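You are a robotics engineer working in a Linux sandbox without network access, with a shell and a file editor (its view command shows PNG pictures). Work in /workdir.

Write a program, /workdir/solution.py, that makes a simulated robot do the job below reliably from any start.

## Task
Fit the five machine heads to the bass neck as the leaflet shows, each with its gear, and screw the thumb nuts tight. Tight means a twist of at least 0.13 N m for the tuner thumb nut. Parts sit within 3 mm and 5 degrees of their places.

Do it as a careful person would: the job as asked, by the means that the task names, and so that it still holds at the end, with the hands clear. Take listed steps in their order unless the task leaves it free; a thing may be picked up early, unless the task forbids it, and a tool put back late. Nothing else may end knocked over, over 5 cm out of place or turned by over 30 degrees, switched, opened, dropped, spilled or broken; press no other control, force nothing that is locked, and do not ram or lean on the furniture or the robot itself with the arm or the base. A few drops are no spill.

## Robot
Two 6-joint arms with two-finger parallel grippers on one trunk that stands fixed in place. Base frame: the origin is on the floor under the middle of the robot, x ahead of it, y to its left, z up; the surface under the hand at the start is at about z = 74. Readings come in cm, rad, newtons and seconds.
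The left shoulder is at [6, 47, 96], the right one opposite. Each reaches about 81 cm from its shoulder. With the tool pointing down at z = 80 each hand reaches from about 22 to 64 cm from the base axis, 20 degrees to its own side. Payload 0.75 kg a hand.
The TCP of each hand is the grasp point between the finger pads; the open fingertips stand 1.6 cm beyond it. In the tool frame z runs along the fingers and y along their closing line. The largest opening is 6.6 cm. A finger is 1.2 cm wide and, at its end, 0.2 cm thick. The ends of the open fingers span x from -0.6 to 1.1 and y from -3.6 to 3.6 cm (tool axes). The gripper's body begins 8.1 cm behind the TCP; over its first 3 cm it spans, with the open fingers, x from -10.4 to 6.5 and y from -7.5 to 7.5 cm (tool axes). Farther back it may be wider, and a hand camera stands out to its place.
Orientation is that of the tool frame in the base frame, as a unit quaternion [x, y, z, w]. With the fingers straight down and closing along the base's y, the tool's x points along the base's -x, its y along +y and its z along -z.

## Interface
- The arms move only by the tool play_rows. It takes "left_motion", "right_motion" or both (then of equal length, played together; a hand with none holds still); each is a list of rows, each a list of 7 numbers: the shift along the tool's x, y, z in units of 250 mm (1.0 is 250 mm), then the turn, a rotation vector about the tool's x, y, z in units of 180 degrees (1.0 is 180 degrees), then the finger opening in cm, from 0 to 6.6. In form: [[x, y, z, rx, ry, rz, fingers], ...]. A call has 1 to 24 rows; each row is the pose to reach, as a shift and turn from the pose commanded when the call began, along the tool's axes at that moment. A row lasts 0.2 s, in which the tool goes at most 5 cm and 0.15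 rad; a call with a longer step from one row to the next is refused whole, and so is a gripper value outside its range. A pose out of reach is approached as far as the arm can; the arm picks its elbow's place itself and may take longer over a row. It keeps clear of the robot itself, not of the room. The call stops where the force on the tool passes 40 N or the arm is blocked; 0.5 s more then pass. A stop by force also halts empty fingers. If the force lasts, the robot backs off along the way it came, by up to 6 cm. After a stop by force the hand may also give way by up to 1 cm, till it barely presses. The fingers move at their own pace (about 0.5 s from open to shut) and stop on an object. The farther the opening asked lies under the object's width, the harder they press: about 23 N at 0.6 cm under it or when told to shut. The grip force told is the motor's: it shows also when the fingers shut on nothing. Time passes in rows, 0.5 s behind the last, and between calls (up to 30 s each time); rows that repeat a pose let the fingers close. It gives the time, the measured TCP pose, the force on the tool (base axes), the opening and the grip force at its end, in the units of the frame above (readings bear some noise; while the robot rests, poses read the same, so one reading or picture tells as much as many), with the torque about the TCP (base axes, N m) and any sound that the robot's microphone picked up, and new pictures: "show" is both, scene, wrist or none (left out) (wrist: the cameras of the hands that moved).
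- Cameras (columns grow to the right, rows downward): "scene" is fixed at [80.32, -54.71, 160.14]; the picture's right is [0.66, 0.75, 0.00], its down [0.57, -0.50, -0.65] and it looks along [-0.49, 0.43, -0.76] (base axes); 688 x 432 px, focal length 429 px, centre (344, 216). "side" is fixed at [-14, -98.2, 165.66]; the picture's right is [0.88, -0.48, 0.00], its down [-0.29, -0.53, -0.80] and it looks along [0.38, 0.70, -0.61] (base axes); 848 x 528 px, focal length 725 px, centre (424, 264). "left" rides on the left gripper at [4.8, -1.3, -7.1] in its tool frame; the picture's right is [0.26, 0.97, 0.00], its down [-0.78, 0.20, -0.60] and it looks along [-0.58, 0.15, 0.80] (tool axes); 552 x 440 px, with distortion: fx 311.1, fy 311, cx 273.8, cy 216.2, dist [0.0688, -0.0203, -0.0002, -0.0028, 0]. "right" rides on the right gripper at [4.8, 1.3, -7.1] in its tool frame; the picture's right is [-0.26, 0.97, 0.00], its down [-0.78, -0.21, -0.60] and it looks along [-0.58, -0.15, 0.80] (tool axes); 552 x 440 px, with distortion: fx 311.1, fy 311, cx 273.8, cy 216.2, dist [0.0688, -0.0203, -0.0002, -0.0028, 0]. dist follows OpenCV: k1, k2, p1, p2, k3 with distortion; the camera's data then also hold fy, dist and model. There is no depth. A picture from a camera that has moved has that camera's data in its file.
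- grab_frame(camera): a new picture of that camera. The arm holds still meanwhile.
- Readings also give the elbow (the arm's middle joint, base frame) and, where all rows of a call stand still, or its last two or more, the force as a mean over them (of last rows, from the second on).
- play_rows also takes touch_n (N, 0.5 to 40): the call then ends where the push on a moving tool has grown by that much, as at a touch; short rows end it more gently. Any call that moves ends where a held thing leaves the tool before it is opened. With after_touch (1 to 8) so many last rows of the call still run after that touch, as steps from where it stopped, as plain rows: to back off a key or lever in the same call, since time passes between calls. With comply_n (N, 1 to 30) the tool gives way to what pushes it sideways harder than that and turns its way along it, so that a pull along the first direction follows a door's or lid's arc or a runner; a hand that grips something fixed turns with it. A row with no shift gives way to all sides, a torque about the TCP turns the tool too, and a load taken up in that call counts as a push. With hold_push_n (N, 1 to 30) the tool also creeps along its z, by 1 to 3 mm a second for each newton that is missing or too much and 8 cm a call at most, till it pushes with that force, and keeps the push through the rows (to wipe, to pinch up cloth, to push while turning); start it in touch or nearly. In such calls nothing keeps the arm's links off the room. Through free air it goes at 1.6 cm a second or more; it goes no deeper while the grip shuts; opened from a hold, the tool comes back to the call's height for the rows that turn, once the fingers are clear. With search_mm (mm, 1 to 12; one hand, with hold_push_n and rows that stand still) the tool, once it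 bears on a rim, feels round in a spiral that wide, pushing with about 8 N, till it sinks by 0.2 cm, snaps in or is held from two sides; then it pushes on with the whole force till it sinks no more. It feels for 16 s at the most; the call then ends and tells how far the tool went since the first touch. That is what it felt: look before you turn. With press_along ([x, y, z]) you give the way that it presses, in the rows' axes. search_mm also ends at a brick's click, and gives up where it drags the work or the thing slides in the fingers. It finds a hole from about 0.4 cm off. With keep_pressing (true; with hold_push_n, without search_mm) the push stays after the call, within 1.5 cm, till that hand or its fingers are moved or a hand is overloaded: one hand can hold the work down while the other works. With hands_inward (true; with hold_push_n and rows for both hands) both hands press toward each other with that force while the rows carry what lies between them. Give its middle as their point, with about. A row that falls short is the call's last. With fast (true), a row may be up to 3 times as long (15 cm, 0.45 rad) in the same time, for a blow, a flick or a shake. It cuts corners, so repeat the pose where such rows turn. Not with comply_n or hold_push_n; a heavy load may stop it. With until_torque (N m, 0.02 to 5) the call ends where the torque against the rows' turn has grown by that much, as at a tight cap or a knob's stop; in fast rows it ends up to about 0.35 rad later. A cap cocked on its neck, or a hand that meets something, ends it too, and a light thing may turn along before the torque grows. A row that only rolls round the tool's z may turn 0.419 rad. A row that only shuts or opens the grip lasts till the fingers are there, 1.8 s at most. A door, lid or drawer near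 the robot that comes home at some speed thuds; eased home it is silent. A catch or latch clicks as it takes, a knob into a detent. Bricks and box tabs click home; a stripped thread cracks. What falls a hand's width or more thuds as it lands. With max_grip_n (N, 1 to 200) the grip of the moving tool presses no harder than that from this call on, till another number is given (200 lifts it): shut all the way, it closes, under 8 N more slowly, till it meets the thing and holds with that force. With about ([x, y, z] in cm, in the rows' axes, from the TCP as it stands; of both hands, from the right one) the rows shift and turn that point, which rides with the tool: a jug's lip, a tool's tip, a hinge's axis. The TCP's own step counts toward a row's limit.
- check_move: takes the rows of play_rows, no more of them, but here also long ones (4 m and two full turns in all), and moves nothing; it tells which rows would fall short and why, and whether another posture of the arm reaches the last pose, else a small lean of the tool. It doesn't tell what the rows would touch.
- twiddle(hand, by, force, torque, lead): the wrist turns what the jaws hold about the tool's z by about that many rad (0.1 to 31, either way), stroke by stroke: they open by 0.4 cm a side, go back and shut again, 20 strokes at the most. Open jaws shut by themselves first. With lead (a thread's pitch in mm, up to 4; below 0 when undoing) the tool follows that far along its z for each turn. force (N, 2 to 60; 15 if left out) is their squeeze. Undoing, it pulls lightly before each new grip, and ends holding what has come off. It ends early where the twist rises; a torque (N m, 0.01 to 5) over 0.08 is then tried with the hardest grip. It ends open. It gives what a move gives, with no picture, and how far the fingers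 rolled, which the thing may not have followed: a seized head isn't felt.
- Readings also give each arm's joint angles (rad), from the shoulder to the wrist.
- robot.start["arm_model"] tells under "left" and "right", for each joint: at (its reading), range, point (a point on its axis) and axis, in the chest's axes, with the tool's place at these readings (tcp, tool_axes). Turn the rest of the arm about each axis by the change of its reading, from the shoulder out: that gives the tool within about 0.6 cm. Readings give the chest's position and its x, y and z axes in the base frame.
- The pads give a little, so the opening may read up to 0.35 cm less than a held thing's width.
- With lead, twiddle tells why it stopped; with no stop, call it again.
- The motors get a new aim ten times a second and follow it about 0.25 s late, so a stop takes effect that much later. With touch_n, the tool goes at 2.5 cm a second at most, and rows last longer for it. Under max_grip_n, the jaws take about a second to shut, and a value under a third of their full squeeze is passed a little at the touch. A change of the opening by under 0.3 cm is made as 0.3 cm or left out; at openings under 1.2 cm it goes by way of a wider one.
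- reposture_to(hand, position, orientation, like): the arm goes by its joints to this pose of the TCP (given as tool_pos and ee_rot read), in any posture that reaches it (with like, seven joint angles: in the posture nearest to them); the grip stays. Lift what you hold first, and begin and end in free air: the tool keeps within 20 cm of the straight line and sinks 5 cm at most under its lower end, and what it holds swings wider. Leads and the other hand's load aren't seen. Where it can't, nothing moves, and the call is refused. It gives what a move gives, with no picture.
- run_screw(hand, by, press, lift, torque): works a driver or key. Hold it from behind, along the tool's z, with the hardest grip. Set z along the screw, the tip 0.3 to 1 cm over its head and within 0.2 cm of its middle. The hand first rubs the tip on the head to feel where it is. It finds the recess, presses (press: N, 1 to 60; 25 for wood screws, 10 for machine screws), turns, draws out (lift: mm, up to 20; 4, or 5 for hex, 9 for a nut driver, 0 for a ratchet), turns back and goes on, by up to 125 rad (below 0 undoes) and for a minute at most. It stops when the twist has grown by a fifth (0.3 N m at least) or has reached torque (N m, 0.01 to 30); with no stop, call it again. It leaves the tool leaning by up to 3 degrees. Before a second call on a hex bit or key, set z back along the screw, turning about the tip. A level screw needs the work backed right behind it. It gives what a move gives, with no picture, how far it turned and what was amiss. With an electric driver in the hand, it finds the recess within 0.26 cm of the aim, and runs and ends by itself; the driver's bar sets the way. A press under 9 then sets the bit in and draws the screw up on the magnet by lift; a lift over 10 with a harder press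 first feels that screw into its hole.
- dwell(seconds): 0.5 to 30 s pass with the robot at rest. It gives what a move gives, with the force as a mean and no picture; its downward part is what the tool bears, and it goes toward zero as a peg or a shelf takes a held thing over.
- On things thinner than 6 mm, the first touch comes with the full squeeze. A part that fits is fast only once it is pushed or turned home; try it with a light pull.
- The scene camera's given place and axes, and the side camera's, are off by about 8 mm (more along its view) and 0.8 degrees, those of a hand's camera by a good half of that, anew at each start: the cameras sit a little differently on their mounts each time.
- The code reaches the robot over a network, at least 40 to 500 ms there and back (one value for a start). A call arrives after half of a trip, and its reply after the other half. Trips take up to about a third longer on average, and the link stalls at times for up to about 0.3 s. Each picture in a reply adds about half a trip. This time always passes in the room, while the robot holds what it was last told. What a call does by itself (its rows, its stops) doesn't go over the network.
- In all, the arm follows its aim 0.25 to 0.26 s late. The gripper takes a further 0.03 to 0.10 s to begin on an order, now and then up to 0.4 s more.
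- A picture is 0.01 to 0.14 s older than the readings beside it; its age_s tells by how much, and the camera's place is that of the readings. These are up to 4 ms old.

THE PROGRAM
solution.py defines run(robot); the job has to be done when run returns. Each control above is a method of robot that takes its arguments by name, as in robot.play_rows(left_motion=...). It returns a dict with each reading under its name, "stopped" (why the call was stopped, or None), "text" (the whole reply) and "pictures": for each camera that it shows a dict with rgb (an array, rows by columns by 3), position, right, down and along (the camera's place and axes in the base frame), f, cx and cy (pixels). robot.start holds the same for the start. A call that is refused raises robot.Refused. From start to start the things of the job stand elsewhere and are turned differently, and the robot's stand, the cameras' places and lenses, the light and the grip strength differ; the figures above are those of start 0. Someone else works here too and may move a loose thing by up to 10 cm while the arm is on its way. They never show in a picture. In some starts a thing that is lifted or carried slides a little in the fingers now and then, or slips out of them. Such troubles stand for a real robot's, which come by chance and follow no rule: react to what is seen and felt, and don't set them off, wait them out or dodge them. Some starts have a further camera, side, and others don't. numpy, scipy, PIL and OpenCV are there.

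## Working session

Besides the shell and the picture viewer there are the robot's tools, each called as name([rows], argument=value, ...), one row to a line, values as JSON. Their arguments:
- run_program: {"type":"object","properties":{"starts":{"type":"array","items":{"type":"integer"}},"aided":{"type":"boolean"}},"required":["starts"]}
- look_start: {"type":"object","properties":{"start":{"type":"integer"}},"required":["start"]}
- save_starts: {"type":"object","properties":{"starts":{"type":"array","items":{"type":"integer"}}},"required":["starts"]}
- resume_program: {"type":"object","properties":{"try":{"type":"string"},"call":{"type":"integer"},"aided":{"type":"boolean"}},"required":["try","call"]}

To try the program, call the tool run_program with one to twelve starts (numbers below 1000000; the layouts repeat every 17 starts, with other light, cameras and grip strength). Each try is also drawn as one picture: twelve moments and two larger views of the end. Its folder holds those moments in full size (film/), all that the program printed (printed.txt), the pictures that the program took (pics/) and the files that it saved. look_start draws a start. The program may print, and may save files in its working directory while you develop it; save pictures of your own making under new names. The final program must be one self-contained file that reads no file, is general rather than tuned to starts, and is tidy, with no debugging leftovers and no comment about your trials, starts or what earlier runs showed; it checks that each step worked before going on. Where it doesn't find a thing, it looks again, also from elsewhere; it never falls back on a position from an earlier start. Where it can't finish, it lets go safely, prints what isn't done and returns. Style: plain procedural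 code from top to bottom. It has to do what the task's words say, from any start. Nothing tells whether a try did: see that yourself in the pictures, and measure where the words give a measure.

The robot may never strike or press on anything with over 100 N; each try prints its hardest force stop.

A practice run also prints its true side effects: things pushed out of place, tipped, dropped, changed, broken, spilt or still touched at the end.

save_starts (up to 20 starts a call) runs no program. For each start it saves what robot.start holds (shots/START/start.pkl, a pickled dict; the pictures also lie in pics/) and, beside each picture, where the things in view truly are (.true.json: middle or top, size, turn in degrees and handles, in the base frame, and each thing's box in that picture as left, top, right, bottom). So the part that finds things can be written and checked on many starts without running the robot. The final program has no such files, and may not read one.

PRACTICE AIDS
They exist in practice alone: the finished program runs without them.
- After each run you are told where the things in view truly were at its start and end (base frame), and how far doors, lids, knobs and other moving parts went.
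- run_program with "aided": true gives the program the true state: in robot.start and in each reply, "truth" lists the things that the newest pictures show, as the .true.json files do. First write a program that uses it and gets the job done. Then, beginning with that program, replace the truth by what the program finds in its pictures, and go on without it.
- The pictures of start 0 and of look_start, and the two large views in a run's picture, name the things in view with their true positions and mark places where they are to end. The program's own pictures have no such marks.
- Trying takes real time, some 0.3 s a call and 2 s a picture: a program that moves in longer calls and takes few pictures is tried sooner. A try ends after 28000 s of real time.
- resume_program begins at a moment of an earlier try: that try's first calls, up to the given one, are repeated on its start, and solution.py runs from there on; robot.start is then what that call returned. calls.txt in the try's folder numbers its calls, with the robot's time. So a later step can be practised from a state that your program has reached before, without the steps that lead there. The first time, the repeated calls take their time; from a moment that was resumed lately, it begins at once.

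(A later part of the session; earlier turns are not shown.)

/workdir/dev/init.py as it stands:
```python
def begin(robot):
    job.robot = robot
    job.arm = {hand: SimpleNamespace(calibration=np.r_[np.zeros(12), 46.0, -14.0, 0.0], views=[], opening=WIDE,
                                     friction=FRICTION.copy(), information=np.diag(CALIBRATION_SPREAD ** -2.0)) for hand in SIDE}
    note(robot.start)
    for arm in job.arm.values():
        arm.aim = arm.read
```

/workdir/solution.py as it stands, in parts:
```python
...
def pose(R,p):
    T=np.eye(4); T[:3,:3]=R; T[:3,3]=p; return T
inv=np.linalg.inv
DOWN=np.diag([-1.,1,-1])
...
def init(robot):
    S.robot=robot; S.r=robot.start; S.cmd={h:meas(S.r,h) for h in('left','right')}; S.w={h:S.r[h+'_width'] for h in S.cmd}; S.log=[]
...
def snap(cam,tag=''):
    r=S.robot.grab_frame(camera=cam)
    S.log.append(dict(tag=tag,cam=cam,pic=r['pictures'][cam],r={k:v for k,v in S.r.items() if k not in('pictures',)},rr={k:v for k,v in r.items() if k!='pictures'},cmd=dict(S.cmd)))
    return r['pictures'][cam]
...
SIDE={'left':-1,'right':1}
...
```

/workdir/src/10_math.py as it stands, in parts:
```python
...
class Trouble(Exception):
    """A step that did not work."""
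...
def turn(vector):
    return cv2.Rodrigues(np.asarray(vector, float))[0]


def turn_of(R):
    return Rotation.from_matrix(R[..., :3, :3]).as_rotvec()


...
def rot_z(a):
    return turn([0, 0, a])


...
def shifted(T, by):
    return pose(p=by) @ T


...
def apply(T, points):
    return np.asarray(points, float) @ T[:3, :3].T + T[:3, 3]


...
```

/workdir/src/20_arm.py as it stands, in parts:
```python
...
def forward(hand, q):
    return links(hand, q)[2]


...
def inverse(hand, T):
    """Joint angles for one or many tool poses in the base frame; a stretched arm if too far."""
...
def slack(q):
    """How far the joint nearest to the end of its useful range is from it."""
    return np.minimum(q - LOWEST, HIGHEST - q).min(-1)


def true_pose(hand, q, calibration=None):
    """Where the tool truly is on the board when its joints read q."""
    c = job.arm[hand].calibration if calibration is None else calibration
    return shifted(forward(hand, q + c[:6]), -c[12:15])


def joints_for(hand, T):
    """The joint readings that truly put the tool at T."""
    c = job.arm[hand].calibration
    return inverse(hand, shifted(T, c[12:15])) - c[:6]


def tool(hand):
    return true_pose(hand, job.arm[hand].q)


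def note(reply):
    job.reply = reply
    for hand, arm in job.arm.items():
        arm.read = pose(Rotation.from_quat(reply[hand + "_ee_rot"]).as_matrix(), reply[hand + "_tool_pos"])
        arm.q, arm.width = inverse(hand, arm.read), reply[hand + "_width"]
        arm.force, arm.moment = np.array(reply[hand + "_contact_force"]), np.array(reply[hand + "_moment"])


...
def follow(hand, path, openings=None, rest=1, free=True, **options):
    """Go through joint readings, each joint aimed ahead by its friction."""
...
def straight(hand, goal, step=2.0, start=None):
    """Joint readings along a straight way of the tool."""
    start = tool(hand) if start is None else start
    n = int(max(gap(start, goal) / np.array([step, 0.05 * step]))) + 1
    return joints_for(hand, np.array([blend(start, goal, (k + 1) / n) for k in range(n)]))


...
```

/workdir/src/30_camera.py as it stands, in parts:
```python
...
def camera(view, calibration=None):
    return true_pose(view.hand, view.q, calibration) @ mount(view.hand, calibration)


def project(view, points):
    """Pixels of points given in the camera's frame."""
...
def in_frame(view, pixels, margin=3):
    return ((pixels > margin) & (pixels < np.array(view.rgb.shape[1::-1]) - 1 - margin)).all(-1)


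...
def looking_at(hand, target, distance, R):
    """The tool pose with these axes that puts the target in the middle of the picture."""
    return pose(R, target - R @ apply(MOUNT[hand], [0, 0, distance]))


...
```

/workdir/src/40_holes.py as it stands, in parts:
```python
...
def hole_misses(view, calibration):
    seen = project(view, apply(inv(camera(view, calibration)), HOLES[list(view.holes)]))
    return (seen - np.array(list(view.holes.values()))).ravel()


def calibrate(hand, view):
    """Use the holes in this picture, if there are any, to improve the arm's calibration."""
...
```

```bash
cd /workdir && cat src/30_camera.py src/40_holes.py dev/init.py dev/lib.py dev/sheet.py dev/plot.py
```

```text
# ---------------------------------------------------------------- pictures

def nominal_mount(hand):
    s = SIDE[hand]
    axes = [[-s * 0.2563, -0.776, -0.5766], [0.9666, -s * 0.2056, -s * 0.1527], [0, -0.5966, 0.8026]]
    return pose(Rotation.from_matrix(axes).as_matrix(), [4.8, 1.3 * s, -7.05])


MOUNT = {hand: nominal_mount(hand) for hand in SIDE}


def as_view(hand, picture):
    """A hand camera's picture together with the joint readings that belong to it."""
    arm = job.arm[hand]
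    axes = Rotation.from_matrix(np.stack([picture[k] for k in ("right", "down", "along")], 1)).as_matrix()
    q = inverse(hand, pose(axes @ MOUNT[hand][:3, :3].T, arm.read[:3, 3]))
    K = np.array([[picture["f"], 0, picture["cx"]], [0, picture["fy"], picture["cy"]], [0, 0, 1]])
    return SimpleNamespace(hand=hand, q=q, width=arm.width, K=K, dist=np.array(picture["dist"], float),
                           rgb=np.asarray(picture["rgb"], np.uint8), maps={})


def snap(hand):
    play(hand, [job.arm[hand].aim], show="wrist")
    return as_view(hand, job.reply["pictures"][hand])


def mount(hand, calibration=None):
    c = job.arm[hand].calibration if calibration is None else calibration
    return nudged(MOUNT[hand], c[6:12])


def camera(view, calibration=None):
    return true_pose(view.hand, view.q, calibration) @ mount(view.hand, calibration)


def project(view, points):
    """Pixels of points given in the camera's frame."""
    depth = np.maximum(points[..., 2], 0.3)
    x, y = points[..., 0] / depth, points[..., 1] / depth
    k1, k2, p1, p2 = view.dist[:4]
    r = np.minimum(x * x + y * y, 2.0)
    g = 1 + k1 * r + k2 * r * r
    flat = np.stack([x * g + 2 * p1 * x * y + p2 * (r + 2 * x * x), y * g + p1 * (r + 2 * y * y) + 2 * p2 * x * y], -1)
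    return flat * np.diag(view.K)[:2] + view.K[:2, 2]


def on_level(view, C, pixels, z):
    """Where the rays through these pixels meet the level z."""
    flat = cv2.undistortPoints(np.asarray(pixels, float).reshape(-1, 1, 2), view.K, view.dist)[:, 0]
    rays = np.c_[flat, np.ones(len(flat))] @ C[:3, :3].T
    return C[:3, 3] + rays * ((z - C[2, 3]) / np.minimum(rays[:, 2], -0.02))[:, None]


def in_frame(view, pixels, margin=3):
    return ((pixels > margin) & (pixels < np.array(view.rgb.shape[1::-1]) - 1 - margin)).all(-1)


def sample(image, pixels):
    pixels = pixels.astype(np.float32)
    return cv2.remap(image, pixels[..., 0], pixels[..., 1], cv2.INTER_LINEAR, borderMode=cv2.BORDER_REPLICATE)


def looking_at(hand, target, distance, R):
    """The tool pose with these axes that puts the target in the middle of the picture."""
    return pose(R, target - R @ apply(MOUNT[hand], [0, 0, distance]))


def circle(radius, n, z=0.0):
    a = np.arange(n) * 2 * np.pi / n
    return np.stack([radius * np.cos(a), radius * np.sin(a), np.full(n, z)], 1)


# ---------------------------------------------------------------- the board and the calibration

TABLE_TOP, MAT_TOP, RACK_TOP, NECK_TOP = 74.0, 75.3, 78.7, 79.2
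PIN = np.array([0.0, 1.9, 0.0])
# Seats of a machine head, its paddle along the seat's x: the far side of the headstock comes first.
SEATS = [pose(rot_z(a), [x, y, NECK_TOP]) for x, y, a in
         [(5.8, 11.85, 0), (5.8, 17.65, 0), (1.6, 9.85, np.pi), (1.6, 15.65, np.pi), (1.6, 21.45, np.pi)]]
RACK_SEATS = [pose(rot_z(np.pi), [x, y, RACK_TOP]) for x, y in
              [(-4.42, 42.05), (-4.42, 49.25), (11.6, 34.9), (11.6, 42.1), (11.6, 49.3)]]
HOLES = np.array([apply(T, p) for T in SEATS + RACK_SEATS for p in (np.zeros(3), PIN)])
HOLE_RADII = np.array([0.747, 0.252] * 5 + [0.782, 0.317] * 5)
HEADSTOCK = HOLES[:10].mean(0)
# Expected size of: the joints' offsets, the camera's shift and turn on its mount, the board's place.
CALIBRATION_SPREAD = np.array([0.1, 0.02, 0.02, 0.06, 0.06, 0.04, 0.6, 0.6, 0.6, 0.009, 0.009, 0.009, 300, 300, 1])


def dark_spots(view):
    """Pixel place and radius of each round dark spot on a bright ground."""
    green = cv2.GaussianBlur(view.rgb[..., 1].astype(np.float32), (0, 0), 0.6)
    ground = cv2.morphologyEx(green, cv2.MORPH_CLOSE, np.ones((51, 51), np.uint8))
    spots = []
    for share in (0.72, 0.55):
        dark = ((green < share * ground) & (ground > 100)).astype(np.uint8)
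        for contour in cv2.findContours(dark, cv2.RETR_LIST, cv2.CHAIN_APPROX_NONE)[0]:
            if len(contour) < 7:
                continue
            middle, (short, long), _ = cv2.fitEllipse(contour)
            if 0.35 * long < short and long < 60 and abs(cv2.contourArea(contour) / (np.pi * short * long / 4) - 1) < 0.1:
                if all(norm(np.subtract(middle, s[:2])) > 3 for s in spots):
                    spots.append((*middle, long / 2 + 0.5))
    return np.array(spots).reshape(-1, 3)


def hole_middle(view, C, k, near):
    """The pixel of hole k's middle, from its rim about the pixel near; None if the rim isn't whole."""
    local = apply(inv(C), HOLES[k] + np.vstack([circle(HOLE_RADII[k], 32), np.zeros(3)]))
    pixels = project(view, local)
    rim, middle = pixels[:-1], pixels[-1]
    along = np.roll(rim, 1, 0) - np.roll(rim, -1, 0)
    out = unit(np.stack([along[:, 1], -along[:, 0]], 1))
    out *= np.sign(((rim - middle) * out).sum(1))[:, None]
    bright = view.maps.setdefault("bright", view.rgb[..., :2].mean(2, dtype=np.float32))
    shift, steps = near - rim.mean(0), np.arange(-3.5, 3.6, 0.25)
    for _ in range(2):
        line = sample(bright, (rim + shift)[:, None] + steps[:, None] * out[:, None])
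        rise, at = line[:, 8:] - line[:, :-8], steps[4:-4]
        top = rise.max(1)
        w = np.maximum(rise - top[:, None] / 2, 0) * (abs(at - at[rise.argmax(1)][:, None]) < 1.6) + 1e-9
        offset, A = (w * at).sum(1) / w.sum(1), np.c_[out, np.ones(32)]
        good = (top > 10) & in_frame(view, rim + shift)
        if good.sum() < 28:
            return None
        fit = np.linalg.lstsq(A[good], offset[good], rcond=None)[0]
        shift += fit[:2]
    return middle + shift if (A @ fit - offset)[good].std() < 0.4 and abs(fit[2]) < 1.3 else None


def match_holes(view, reach, enough):
    """Tell which dark spots are which holes, if the board lies within reach of where it is thought."""
    C, spots = camera(view), dark_spots(view)
    if len(spots) < enough:
        return None
    places = on_level(view, C, spots[:, :2], NECK_TOP - 0.2)
    radii = spots[:, 2] * apply(inv(C), places)[:, 2] / view.K[0, 0]
    alike = abs(np.log(np.maximum(radii, 0.01)[:, None] / HOLE_RADII)) < 0.45
    tries = []
    for i, k in zip(*np.nonzero(alike & (HOLE_RADII > 0.5))):
        shift = (places[i] - HOLES[k]) * [1, 1, 0]
        for angle in (0, -0.06, 0.06) if reach > 1 else (0,):
            if norm(shift) < reach:
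                moved = apply(turned(pose(p=-shift), [0, 0, angle], HOLES[k]), places)
                miss = norm(moved[:, None, :2] - HOLES[:, :2], axis=2) + 9 * ~alike
                tries.append((np.maximum(1 - (miss.min(0) / 0.8) ** 2, 0).sum(), shift, miss))
    if not tries:
        return None
    score, shift, miss = max(tries, key=lambda t: t[0])
    rival = max([t[0] for t in tries if norm(t[1] - shift) > 1.5], default=0)
    if score < 0.75 * enough or score < rival + 1:
        return None
    middles = {k: hole_middle(view, shifted(C, -shift), k, spots[miss[:, k].argmin(), :2])
               for k in np.nonzero(miss.min(0) < 0.8)[0]}
    view.holes = {k: p for k, p in middles.items() if p is not None}
    return shift if len(view.holes) >= enough - 1 else None


def hole_misses(view, calibration):
    seen = project(view, apply(inv(camera(view, calibration)), HOLES[list(view.holes)]))
    return (seen - np.array(list(view.holes.values()))).ravel()


def calibrate(hand, view):
    """Use the holes in this picture, if there are any, to improve the arm's calibration."""
    arm = job.arm[hand]
    n = len(arm.views)
    shift = match_holes(view, 40 if n == 0 else 3.5 if n < 5 else 1.0, 7 if n == 0 else 5 if n < 5 else 3)
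    if shift is None:
        return False
    start = arm.calibration.copy()
    if n == 0:
        start[12:15] += shift
    views = arm.views + [view]

    def misses(c):
        return np.concatenate([hole_misses(v, c) for v in views])

    rough = solve(misses, start, CALIBRATION_SPREAD, 10.0, 4)[0] if n < 6 else start
    calibration, information = solve(misses, rough, CALIBRATION_SPREAD, 0.4, 3)
    if np.median(abs(hole_misses(view, calibration))) > 1.5:
        return False
    arm.views, arm.calibration, arm.information = views, calibration, information
    return True


def begin(robot):
    job.robot = robot
    job.arm = {hand: SimpleNamespace(calibration=np.r_[np.zeros(12), 46.0, -14.0, 0.0], views=[], opening=WIDE,
                                     friction=FRICTION.copy(), information=np.diag(CALIBRATION_SPREAD ** -2.0)) for hand in SIDE}
    note(robot.start)
    for arm in job.arm.values():
        arm.aim = arm.read
import sys,glob,pickle,time; sys.path.insert(0,'/workdir/dev')
for _f in sorted(glob.glob('/workdir/src/*.py')): exec(compile(open(_f).read(),_f,'exec'))
if 'begin' not in globals(): exec(open('/workdir/dev/init.py').read())
from sheet import sheet
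from plot import plot
np.set_printoptions(suppress=True,precision=3,linewidth=200)
import sys,cv2,numpy as np
def sheet(ims,name,cols=3,scale=1,labels=None):
    L=[]
    for i,im in enumerate(ims):
        im=cv2.imread(im) if isinstance(im,str) else np.ascontiguousarray(im[...,::-1])
        if scale!=1: im=cv2.resize(im,None,fx=scale,fy=scale,interpolation=cv2.INTER_CUBIC if scale>1 else cv2.INTER_AREA)
        if labels is not None: cv2.putText(im,str(labels[i]),(3,16),0,0.55,(0,255,255),1)
        L.append(im)
    h=max(i.shape[0] for i in L); w=max(i.shape[1] for i in L)
    L=[cv2.copyMakeBorder(i,0,h-i.shape[0],0,w-i.shape[1],0) for i in L]
    while len(L)%cols: L.append(L[0]*0)
    cv2.imwrite(name,np.vstack([np.hstack(L[i:i+cols]) for i in range(0,len(L),cols)]))
if __name__=='__main__':
    sheet(sys.argv[4:],sys.argv[1],int(sys.argv[2]),float(sys.argv[3]),[a.split('/')[-1][:-4] for a in sys.argv[4:]])
import numpy as np,cv2
COL=[(200,0,0),(0,140,0),(0,0,220),(0,160,200),(180,0,180),(120,120,0),(0,0,0)]
def plot(series,w=500,h=300,title='',dots=True,lines=True):
    im=np.full((h,w,3),255,np.uint8)
    X=np.concatenate([np.asarray(s[0],float) for s in series]);Y=np.concatenate([np.asarray(s[1],float) for s in series])
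    x0,x1,y0,y1=X.min(),X.max()+1e-9,Y.min(),Y.max()+1e-9
    f=lambda x,y:(int(45+(x-x0)/(x1-x0)*(w-55)),int(h-20-(y-y0)/(y1-y0)*(h-40)))
    for t in np.linspace(0,1,5):
        y=y0+t*(y1-y0); cv2.line(im,f(x0,y),f(x1,y),(225,225,225)); cv2.putText(im,'%.3g'%y,(0,f(x0,y)[1]),0,0.38,(0,0,0))
        x=x0+t*(x1-x0); cv2.line(im,f(x,y0),f(x,y1),(225,225,225)); cv2.putText(im,'%.3g'%x,(f(x,y0)[0]-15,h-4),0,0.38,(0,0,0))
    if y0<0<y1: cv2.line(im,f(x0,0),f(x1,0),(150,150,150))
    for k,(x,y) in enumerate(series):
        P=[f(a,b) for a,b in zip(x,y)]
        if lines:
            for a,b in zip(P,P[1:]): cv2.line(im,a,b,COL[k%7],1,cv2.LINE_AA)
        if dots:
            for a in P: cv2.circle(im,a,2,COL[k%7],-1)
    cv2.putText(im,title,(50,13),0,0.45,(0,0,0))
    return im[...,::-1]
```

View /workdir/start0/pics/000_scene.png

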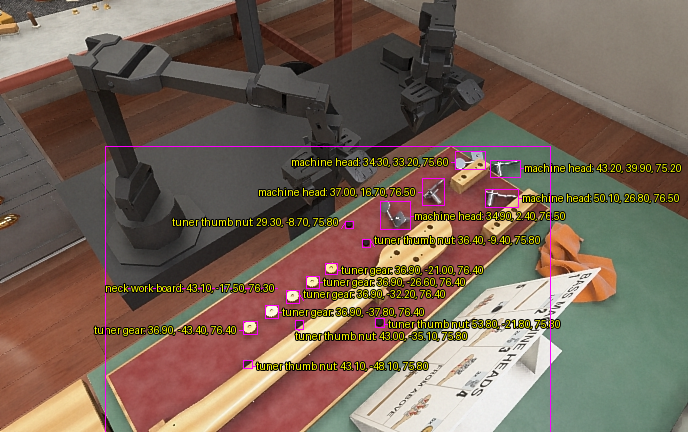

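```bash
cd /workdir && ls runs/003_start0/pics | tr '\n' ' '; cat solution.py | head -60; cat shots/3/pics/000_scene.true.json | head -c 3000
```

```text
000_left.json 000_left.png 000_right.json 000_right.png 000_scene.json 000_scene.png 000_side.json 000_side.png 001_left.json 001_left.png 004_right.json 004_right.png 006_right.json 006_right.png 009_right.json 009_right.png 012_right.json 012_right.png 014_right.json 014_right.png 017_right.json 017_right.png 020_right.json 020_right.png 024_left.json 024_left.png 026_left.json 026_left.png 029_left.json 029_left.png 031_left.json 031_left.png 034_left.json 034_left.png 036_left.json 036_left.png 040_left.json 040_left.png 042_left.json 042_left.png 045_left.json 045_left.png 049_left.json 049_left.png 051_left.json 051_left.png 054_left.json 054_left.png 058_left.json 058_left.png 060_left.json 060_left.png 062_left.json 062_left.png import numpy as np, pickle, time
from scipy.spatial.transform import Rotation as Rot
import cv2

def rv(v): return Rot.from_rotvec(v).as_matrix()
def logR(R): return Rot.from_matrix(R).as_rotvec()
def unit(v):
    v=np.asarray(v,float); return v/np.linalg.norm(v)
def pose(R,p):
    T=np.eye(4); T[:3,:3]=R; T[:3,3]=p; return T
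inv=np.linalg.inv
DOWN=np.diag([-1.,1,-1])
def Rz(a): return rv([0,0,a])
def Ry(a): return rv([0,a,0])
def Rx(a): return rv([a,0,0])
class S: pass
def meas(r,h): return pose(Rot.from_quat(r[h+'_ee_rot']).as_matrix(),r[h+'_tool_pos'])
def init(robot):
    S.robot=robot; S.r=robot.start; S.cmd={h:meas(S.r,h) for h in('left','right')}; S.w={h:S.r[h+'_width'] for h in S.cmd}; S.log=[]
def rows_to(T0,T1,w,step=4.0,ang=0.13,n=None):
    D=inv(T0)@T1; d=D[:3,3]; r=logR(D[:3,:3])
    n=n or int(max(1,np.ceil(np.linalg.norm(d)/step),np.ceil(np.linalg.norm(r)/ang)))
    return [pose(rv(r*k/n),d*k/n) for k in range(1,n+1)]
def row(D,w): return [*(D[:3,3]/25),*(logR(D[:3,:3])/np.pi),float(w)]
def move(h,T,w=None,hold=0,**kw):
    w=min(6.6,S.w[h]) if w is None else w
    path=[S.cmd[h]@D for D in rows_to(S.cmd[h],T,w,kw.pop('step',4.0),kw.pop('ang',0.13))]+[T]*hold
    for i in range(0,len(path),20):
        seg=path[i:i+20]
        S.r=S.robot.play_rows(**{h+'_motion':[row(inv(S.cmd[h])@P,w) for P in seg]},**kw)
        S.cmd[h]=seg[-1]
        if S.r['stopped']:
            print('stopped',S.r['stopped']); S.cmd[h]=meas(S.r,h); break
    S.w[h]=w
    M=meas(S.r,h)
    print(h,'t',S.r['clock'],'cmd',T[:3,3].round(2),'err',(M[:3,3]-T[:3,3]).round(2),np.degrees(logR(M[:3,:3]@T[:3,:3].T)).round(1),'q',S.r[h+'_joint angles'],'F',S.r[h+'_contact_force'],'w',S.r[h+'_width'])
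    return S.r
def snap(cam,tag=''):
    r=S.robot.grab_frame(camera=cam)
    S.log.append(dict(tag=tag,cam=cam,pic=r['pictures'][cam],r={k:v for k,v in S.r.items() if k not in('pictures',)},rr={k:v for k,v in r.items() if k!='pictures'},cmd=dict(S.cmd)))
    return r['pictures'][cam]
def save(): pickle.dump(S.log,open('log.pkl','wb'))
CAMP={'left':np.array([4.8,-1.3,-7.1]),'right':np.array([4.8,1.3,-7.1])}
def look(h,target,dist,yaw,pitch):
    """tool pose whose TCP-ray points at target; pitch>0 leans the tool's z away from the camera"""
    R=Rz(yaw)@DOWN@Ry(pitch)
    a=unit(-CAMP[h])
    return pose(R,np.asarray(target)-R@(CAMP[h]+a*dist))
SIDE={'left':-1,'right':1}
L1,L2,L3,BEND=30.594,30.0,20.0,0.1974
QLO=np.array([-3.05,-1.81,0.035,-3.05,-1.83,-3.05]); QHI=np.array([3.05,1.2217,3.1,3.05,2.199,3.05])
def shoulder(h): return np.array([6,-47*SIDE[h],96.])
def FK(h,q):
    s=SIDE[h]; A=Rz(s*q[0]); e=shoulder(h)+A@Ry(q[1]+BEND)@[0,0,L1]
    B=A@Ry(q[1]+q[2]); w=e+B@[0,0,L2]; R=B@Rz(s*q[3])@Ry(q[4])@Rz(s*q[5])
    return pose(R,w+R[:,2]*L3)
def IK(h,T):
    s=SIDE[h]; w=T[:3,3]-T[:3,2]*L3-shoulder(h); r=np.hypot(w[0],w[1]); d=np.linalg.norm(w)
    if d>L1+L2: return None
    q1=np.arctan2(w[1],w[0]); el=np.arctan2(r,w[2])
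{"time_s": 0.0, "things": [{"name": "machine head", "centre": [60.0, 33.4, 75.1], "size": [5.1, 8.4, 4.8], "yaw": -103.0, "tilt": 45, "foot_top_z": [71.3, 78.9], "box": [502, 187, 534, 210]}, {"name": "tuner gear", "centre": [41.9, -26.0, 76.4], "size": [2.7, 2.7, 0.7], "yaw": -90.0, "tilt": 0, "foot_top_z": [76.1, 76.8], "box": [306, 263, 318, 274]}, {"name": "machine head", "centre": [57.4, 18.2, 77.9], "size": [5.1, 8.4, 4.8], "yaw": -90.0, "tilt": 0, "foot_top_z": [75.5, 80.3], "box": [465, 200, 499, 222]}, {"name": "tuner gear", "centre": [41.9, -31.6, 76.4], "size": [2.7, 2.7, 0.7], "yaw": -90.0, "tilt": 0, "foot_top_z": [76.1, 76.8], "box": [287, 276, 299, 287]}, {"name": "machine head", "centre": [57.4, 11.0, 77.9], "size": [5.1, 8.4, 4.8], "yaw": -90.0, "tilt": 0, "foot_top_z": [75.5, 80.2], "box": [447, 213, 482, 237]}, {"name": "tuner gear", "centre": [41.9, -37.2, 76.4], "size": [2.7, 2.7, 0.7], "yaw": -90.0, "tilt": 0, "foot_top_z": [76.1, 76.8], "box": [267, 289, 280, 301]}, {"name": "machine head", "centre": [39.3, 35.9, 75.2], "size": [5.1, 8.4, 4.8], "yaw": 49.0, "tilt": 58, "foot_top_z": [71.3, 79.0], "box": [455, 143, 479, 165]}, {"name": "tuner gear", "centre": [41.9, -42.8, 76.4], "size": [2.7, 2.7, 0.7], "yaw": -90.0, "tilt": 0, "foot_top_z": [76.1, 76.8], "box": [247, 303, 260, 315]}, {"name": "machine head", "centre": [35.9, -10.2, 76.5], "size": [5.1, 8.4, 4.8], "yaw": -151.0, "tilt": 58, "foot_top_z": [72.6, 80.3], "box": [334, 206, 355, 235]}, {"name": "tuner gear", "centre": [41.9, -48.4, 76.4], "size": [2.7, 2.7, 0.7], "yaw": -90.0, "tilt": 0, "foot_top_z": [76.1, 76.8], "box": [225, 318, 238, 331]}, {"name": "tuner thumb nut", "centre": [59.7, -29.1, 75.8], "size": [1.8, 1.8, 1.1], "yaw": -138.0, "tilt": 0, "foot_top_z": [75.3, 76.4], "box":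 [346, 326, 354, 335]}, {"name": "tuner thumb nut", "centre": [47.6, -28.2, 75.8], "size": [1.8, 1.8, 1.1], "yaw": 107.0, "tilt": 0, "foot_top_z": [75.3, 76.4], "box": [316, 287, 324, 295]}, {"name": "tuner thumb nut", "centre": [42.2, -17.8, 75.8], "size": [1.8, 1.8, 1.1], "yaw": -64.0, "tilt": 0, "foot_top_z": [75.3, 76.4], "box": [335, 249, 343, 257]}, {"name": "tuner thumb nut", "centre": [35.7, -45.7, 75.8], "size": [1.8, 1.8, 1.1], "yaw": 98.0, "tilt": 0, "foot_top_z": [75.3, 76.4], "box": [224, 295, 233, 304]}, {"name": "tuner thumb nut", "centre": [29.5, -39.0, 74.5], "size": [1.8, 1.8, 1.1], "yaw": 41.0, "tilt": 0, "foot_top_z": [74.0, 75.1], "box": [237, 265, 245, 273]}, {"name": "neck work board", "centre": [48.1, -22.5, 76.3], "size": [106.0, 34.0, 4.7], "yaw": -90.0, "tilt": 0, "foot_top_z": [74.0, 78.7], "box": [94, 150, 528, 432]}]}
```

View /workdir/v/leaf.png

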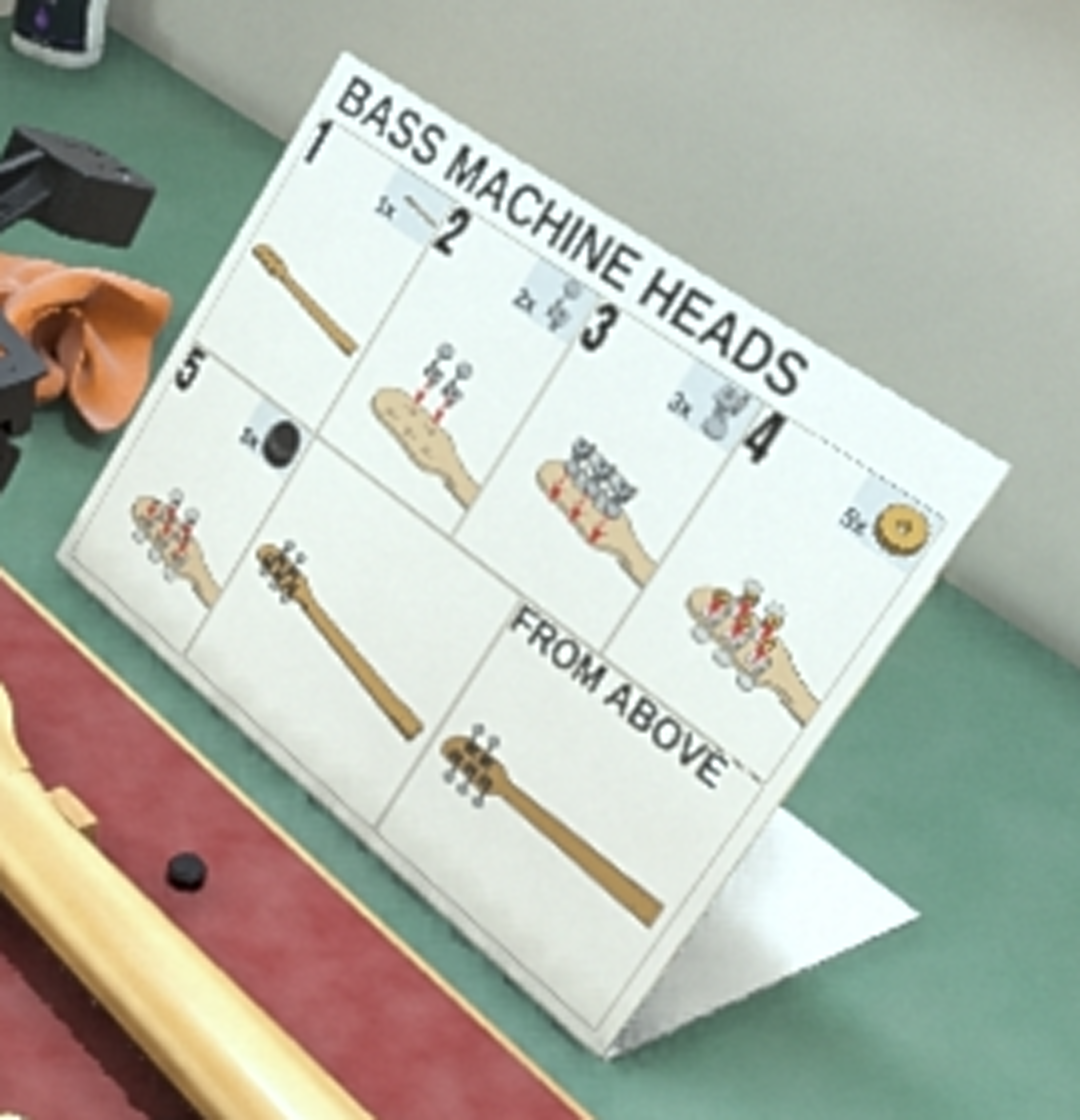

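```bash
cd /workdir && P=runs/003_start0/pics && python3 dev/sheet.py v/a.png 3 1 $P/026_left.png $P/031_left.png $P/036_left.png $P/042_left.png $P/045_left.png $P/051_left.png $P/054_left.png $P/014_right.png $P/020_right.png
```

```text
(no output)
```

View /workdir/v/a.png

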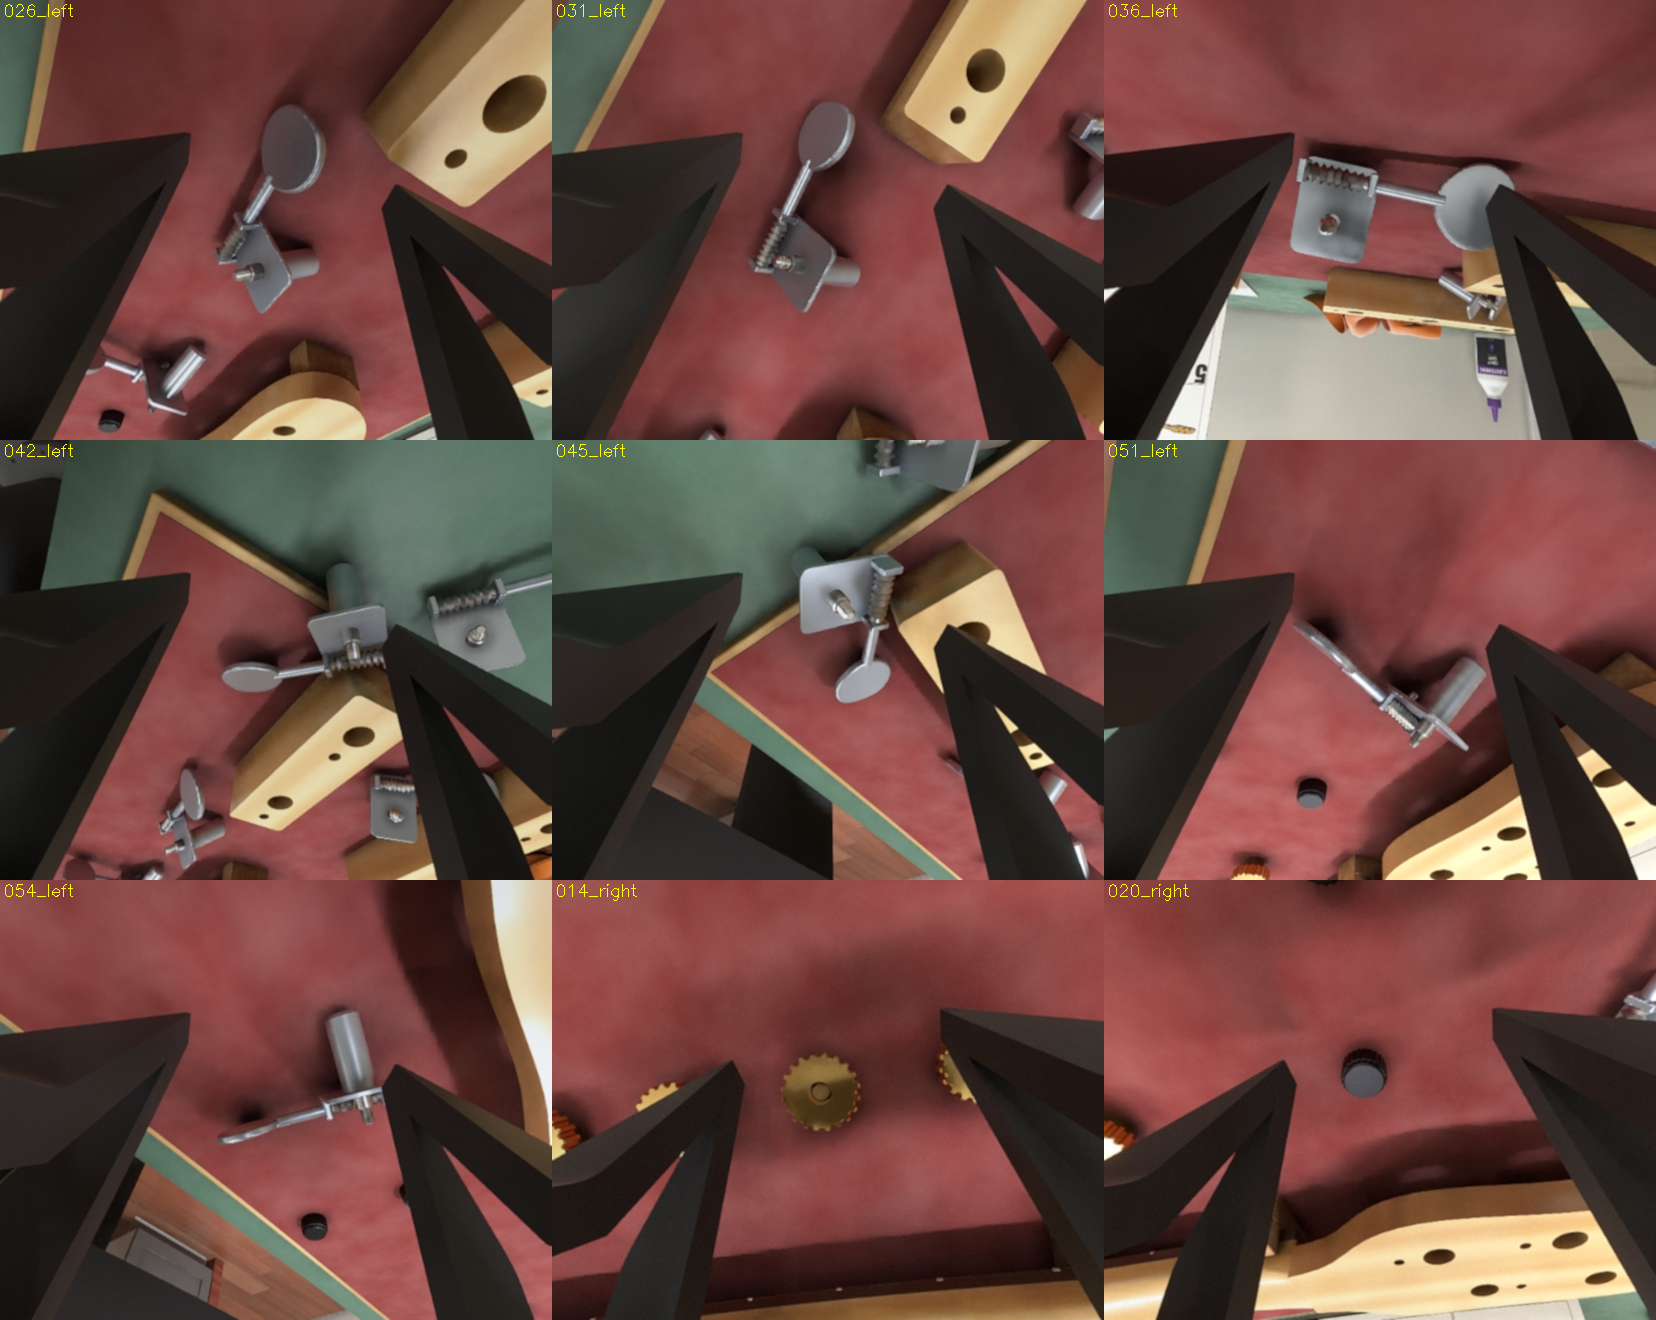

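```bash
cd /workdir && ls runs/007_start13 | head; head -5 runs/007_start13/calls.txt | cut -c1-300; tail -3 runs/007_start13/calls.txt | cut -c1-300; python3 - <<'E'
import pickle
s=pickle.load(open('shots/3/start.pkl','rb'))
print(s.keys()); print(s['text'][:1500])
E
cp runs/007_start13/film/$(ls runs/007_start13/film | head -3 | tail -1) v/film.png; ls runs/007_start13/film
```

```text
calls.txt
film
film.png
log.pkl
pics
printed.txt
solution.py
1 1.9 s play_rows
2 5.0 s play_rows
3 10.1 s play_rows
4 11.3 s play_rows
5 11.6 s grab_frame
236 483.5 s play_rows
237 485.2 s play_rows
238 487.6 s play_rows
dict_keys(['stopped', 'text', 'clock', 'left_tool_pos', 'left_ee_rot', 'left_contact_force', 'left_moment', 'left_width', 'left_grip_force', 'left_joint angles', 'left_elbow', 'right_tool_pos', 'right_ee_rot', 'right_contact_force', 'right_moment', 'right_width', 'right_grip_force', 'right_joint angles', 'right_elbow', 'chest position', 'chest axes', 'pictures', 'arm_model'])
clock: 0.0
left_tool_pos: [28.69, 3.38, 103.29]
left_ee_rot: [0.003, 1.0, 0.01, -0.005]
left_contact_force: [-0.4, -0.2, 0.2]
left_moment: [0.04, -0.03, 0.01]
left_width: 6.61
left_grip_force: 0.1
left_joint angles: [1.091, 0.513, 0.0, 0.922, 0.0, 1.731, 1.086]
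left_elbow: [15.21, 29.31, 119.2]
right_tool_pos: [34.23, -23.98, 106.93]
right_ee_rot: [-0.002, 1.0, -0.006, -0.008]
right_contact_force: [0.6, 0.2, -0.7]
right_moment: [-0.02, 0.02, -0.03]
right_width: 6.61
right_grip_force: 0.1
right_joint angles: [0.684, 0.03, 0.0, 1.504, 0.0, 1.628, 0.679]
right_elbow: [11.3, -42.69, 125.81]
chest position: [-0.0, 0.0, 95.99]
chest axes: [[1.0, 0.0, 0.0], [0.0, 1.0, 0.0], [0.0, 0.0, 1.0]]
00_0s.png
01_22s.png
02_43s.png
03_69s.png
04_103s.png
05_135s.png
06_160s.png
07_202s.png
08_251s.png
09_323s.png
10_403s.png
11_488s.png
```

```bash
cd /workdir && cat > src/35_room.py <<'E'
# ---------------------------------------------------------------- keeping clear

def box(low, high):
    low, high = np.array(low, float), np.array(high, float)
    return SimpleNamespace(T=pose(p=(low + high) / 2), half=(high - low) / 2, round=False)


def rod(start, end, radius):
    start, end = np.array(start, float), np.array(end, float)
    R = Rotation.align_vectors([end - start], [UP])[0].as_matrix()
    return SimpleNamespace(T=pose(R, (start + end) / 2), half=np.array([radius, radius, norm(end - start) / 2]), round=True)


def placed(T, solids):
    return [SimpleNamespace(T=T @ s.T, half=s.half, round=s.round) for s in solids]


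def distance(solids, points, enough=6.0):
    """How far each point is from the nearest solid, up to enough; below zero inside one."""
    flat = points.reshape(-1, 3).astype(np.float32)
    least = np.full(len(flat), enough, np.float32)
    low, high = flat.min(0) - enough, flat.max(0) + enough
    for s in solids:
        reach = abs(s.T[:3, :3]) @ s.half
        if (s.T[:3, 3] - reach < high).all() and (s.T[:3, 3] + reach > low).all():
            x, y, z = abs(s.T[:3, :3].T.astype(np.float32) @ (flat - s.T[:3, 3].astype(np.float32)).T)
            a, b, c = s.half.astype(np.float32)
            x, y, z = (np.hypot(x, y) - a, -enough, z - c) if s.round else (x - a, y - b, z - c)
            outside = np.sqrt(np.maximum(x, 0) ** 2 + np.maximum(y, 0) ** 2 + np.maximum(z, 0) ** 2)
            least = np.minimum(least, outside + np.minimum(np.maximum(np.maximum(x, y), z), 0))
    return least.reshape(points.shape[:-1])


FURNITURE = [box([-22, -200, 50], [200, 200, 74.0]), box([-17, -53, 60], [17, 53, 75.3]),
             box([-1.1, 6, 75], [8.5, 26.3, 79.2]), box([0.2, -53, 75], [7.2, 6, 79.2]),
             box([-6.2, 38.2, 75], [-2.7, 51.6, 78.7]), box([9.9, 31, 75], [13.3, 51.6, 78.7]),
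             box([18, -35, 74], [45, 25, 102]), box([19, 25, 74], [45, 70, 82])]


def gripper(opening):
    """Points on the fingers, and points on the gripper's body and camera, in the tool's frame."""
    fingers = [[x * wide, s * (opening / 2 + y * thick), z] for s in (-1, 1) for x in (-1, 1) for y in (0, 1)
               for z, wide, thick in [(1.6, 0.6, 0.25), (0, 0.8, 0.6), (-2, 1.2, 1.2), (-5, 2, 2)]]
    body = [[x, y, z] for x in (-10.4, -5, 0, 6.5) for y in (-7.5, -2.5, 2.5, 7.5) for z in (-8.1, -14)]
    return np.array(fingers), np.array(body + [[x, y, -5] for x in (4, 7.5) for y in (-3, 3)])


def clearance(poses, points, solids, enough=6.0):
    """For each tool pose, the least distance of these points of the tool from the solids."""
    places = np.einsum("nij,kj->nki", poses[:, :3, :3], points) + poses[:, None, :3, 3]
    return distance(solids, places, enough).min(1)


def joint_way(a, b):
    n = int(abs(b - a).max() / 0.06) + 1
    return a + (b - a) * (np.arange(1, n + 1) / n)[:, None]


def thinned(hand, path):
    """As few of these joint readings as the longest row allows."""
    kept, poses, last = [], [forward(hand, q) for q in path], job.arm[hand].read
    for k, T in enumerate(poses):
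        if k == len(path) - 1 or max(gap(last, poses[k + 1]) / np.array([4.2, 0.125])) > 1:
            kept.append(path[k])
            last = T
    return kept


def travel(hand, goal, opening=None, **options):
    """Go to the goal, over whatever lies between."""
    arm = job.arm[hand]
    start, end = tool(hand), joints_for(hand, goal)
    points, solids = np.vstack(gripper(WIDE)), FURNITURE + [box([-22, -60, 74], [18, 70, 81.5])]
    room = min(2.5, *clearance(np.array([start, goal]), points, solids) - 0.3)
    for rise in (0, 4, 8, 13, 20):
        ups = [straight(hand, shifted(T, rise * UP), start=T) for T in (start, goal)]
        path = np.vstack([ups[0], joint_way(ups[0][-1], ups[1][-1]), ups[1][::-1], end])
        if clearance(np.array([true_pose(hand, q) for q in path]), points, solids).min() >= room:
            return follow(hand, thinned(hand, path), opening, **options)
    raise Trouble("no free way for the %s hand" % hand)


def park(hand):
    s = SIDE[hand]
    follow_to = true_pose(hand, inverse(hand, pose(rot_z(s * 0.3) @ DOWN, [27, -s * 42, 100])))
    travel(hand, follow_to)


E
cat > src/45_survey.py <<'E'
def axes_for(lean, toward, roll):
    """Tool axes that point down, leaning the fingers toward a bearing, the camera away from roll."""
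    return turn(lean * np.array([np.sin(toward), -np.cos(toward), 0])) @ rot_z(roll) @ DOWN


def find_board(hand):
    """Look about until the holes of the headstock are found."""
    s = SIDE[hand]
    for x, y in [(51, 3), (51, 3 + 10 * s), (51, 3 - 10 * s), (60, 0), (42, 0), (55, -20), (55, 25)]:
        for roll, distance_ in ((0.5 * s, 30), (1.0 * s, 25)):
            T = looking_at(hand, np.array([x, y, NECK_TOP]), distance_, axes_for(0.05, roll, roll))
            q = inverse(hand, T)
            if slack(q) > -0.1:
                follow(hand, thinned(hand, joint_way(job.arm[hand].q, q)))
                if calibrate(hand, snap(hand)):
                    return
    raise Trouble("the %s hand's camera doesn't find the headstock" % hand)


def calibrate_arm(hand, count):
    """Take the pictures of the holes that teach the most about the arm."""
    arm = job.arm[hand]
    random, choices = np.random.default_rng(0), []
    targets = [HEADSTOCK] * 3 + ([HOLES[10:14].mean(0), HOLES[14:].mean(0)] if hand == "left" else [])
    while len(choices) < 90:
        target = targets[random.integers(len(targets))] + random.normal(0, 2, 3) * [1, 1, 0]
        T = looking_at(hand, target, random.uniform(13, 26), axes_for(*random.uniform([0, -np.pi, -np.pi], [0.9, np.pi, np.pi])))
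        if slack(joints_for(hand, T)) > 0.05 and (T @ MOUNT[hand])[2, 2] < -0.7 and \
                clearance(T[None], np.vstack(gripper(WIDE)), FURNITURE)[0] > 5.5:
            choices.append(T)
    lessons = []
    for T in choices:
        view = SimpleNamespace(**{**vars(arm.views[0]), "q": joints_for(hand, T)})
        pixels = project(view, apply(inv(camera(view)), HOLES))
        free = (pixels[:, 1] < 140) | (abs(pixels[:, 0] - view.K[0, 2]) < 0.45 * pixels[:, 1])
        view.holes = {k: pixels[k] for k in np.nonzero(in_frame(view, pixels, 15) & free)[0]}
        J = np.stack([hole_misses(view, arm.calibration + 1e-5 * e) / 1e-5 for e in np.eye(15)], 1) \
            if len(view.holes) > 5 else np.zeros((1, 15))
        lessons.append(J.T @ J / 0.5 ** 2)
    for _ in range(2 * count):
        if len(arm.views) >= count:
            return
        ways = np.array([abs(joints_for(hand, T) - arm.q).max() for T in choices])
        gains = np.linalg.slogdet(arm.information + np.array(lessons))[1] - np.linalg.slogdet(arm.information)[1]
        k = np.argmax(gains / (1 + ways * (3 if len(arm.views) < 3 else 0.5)))
        lessons.pop(k)
        travel(hand, choices.pop(k))
        calibrate(hand, snap(hand))
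    raise Trouble("the %s arm can't be calibrated" % hand)


E
cat > dev/tools.py <<'E'
# ---- development helpers
import pickle as _pk, time as _time, os as _os
np.set_printoptions(suppress=True, precision=3, linewidth=200)
class Counted:
    def __init__(self, robot, n=0):
        self.r, self.n, self.start, self.Refused = robot, n, robot.start, robot.Refused
    def __getattr__(self, name):
        f = getattr(self.r, name)
        def g(**kw):
            self.n += 1
            return f(**kw)
        return g
LOG = []
def keep(view, tag='', **kw):
    LOG.append(dict(tag=tag, view=view, C=camera(view), n=job.robot.n, tools={h: tool(h) for h in SIDE}, q={h: job.arm[h].q for h in SIDE},
                    widths={h: job.arm[h].width for h in SIDE}, **kw))
    return view
def _strip():
    for a in job.arm.values():
        for v in a.views: v.maps = {}
    for e in LOG:
        if 'view' in e: e['view'].maps = {}
def save():
    _strip()
    _pk.dump(dict(log=LOG, arm=job.arm), open('log.pkl', 'wb'))
def checkpoint(name):
    _strip()
    d = {k: v for k, v in vars(job).items() if k not in ('robot', 'reply')}
    _pk.dump(dict(job=d, n=job.robot.n), open('cp_%s.pkl' % name, 'wb'))
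    print('checkpoint', name, 'call', job.robot.n, 'clock', job.reply['clock'])
def restore(robot, path):
    d = _pk.load(open(path, 'rb'))
    vars(job).update(d['job'])
    job.robot = Counted(robot, d['n'])
    note(robot.start)
def tell(hand, tag='', goal=None):
    a = job.arm[hand]; T = tool(hand)
    s = '' if goal is None else ' miss %s %s' % ((T[:3, 3] - goal[:3, 3]).round(2), np.degrees(turn_of(T[:3, :3] @ goal[:3, :3].T)).round(1))
    print('%d t%.0f %s %s at %s F %s M %s w %.2f g %.0f%s %s' % (job.robot.n, job.reply['clock'], hand[0], tag, T[:3, 3].round(2), a.force, a.moment, a.width, job.reply[hand + '_grip_force'], s, job.reply['stopped'] or ''))
E
cat > dev/build.py <<'E'
import sys,glob
parts=[open(f).read() for f in sorted(glob.glob('/workdir/src/*.py'))]
txt=''.join(parts)
if len(sys.argv)>1:
    if 'def begin(' not in txt: txt+=open('/workdir/dev/init.py').read()
    txt+='\n'+open('/workdir/dev/tools.py').read()
    for f in sys.argv[1:]: txt+='\n'+open(f).read()
open('/workdir/solution.py','w').write(txt.rstrip()+'\n')
compile(txt,'solution.py','exec')
E
mkdir -p exp; cat > exp/e1.py <<'E'
def run(robot):
    print(_os.getcwd(), _os.path.exists('/workdir/dev/init.py'))
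    begin(Counted(robot))
    try:
        park('left')
        for hand in ('right','left'):
            t=_time.time()
            find_board(hand); tell(hand,'found'); print(job.arm[hand].calibration)
            calibrate_arm(hand, 11 if hand=='right' else 13)
            a=job.arm[hand]
            print(a.calibration, '\n sd', np.sqrt(np.diag(inv(a.information))), '\n res', [round(float(hole_misses(v,a.calibration).std()),2) for v in a.views], [len(v.holes) for v in a.views], _time.time()-t)
            if hand=='right':
                park(hand)
        checkpoint('cal')
    finally:
        save()
E
python3 dev/build.py exp/e1.py
```

```text
(no output)
```

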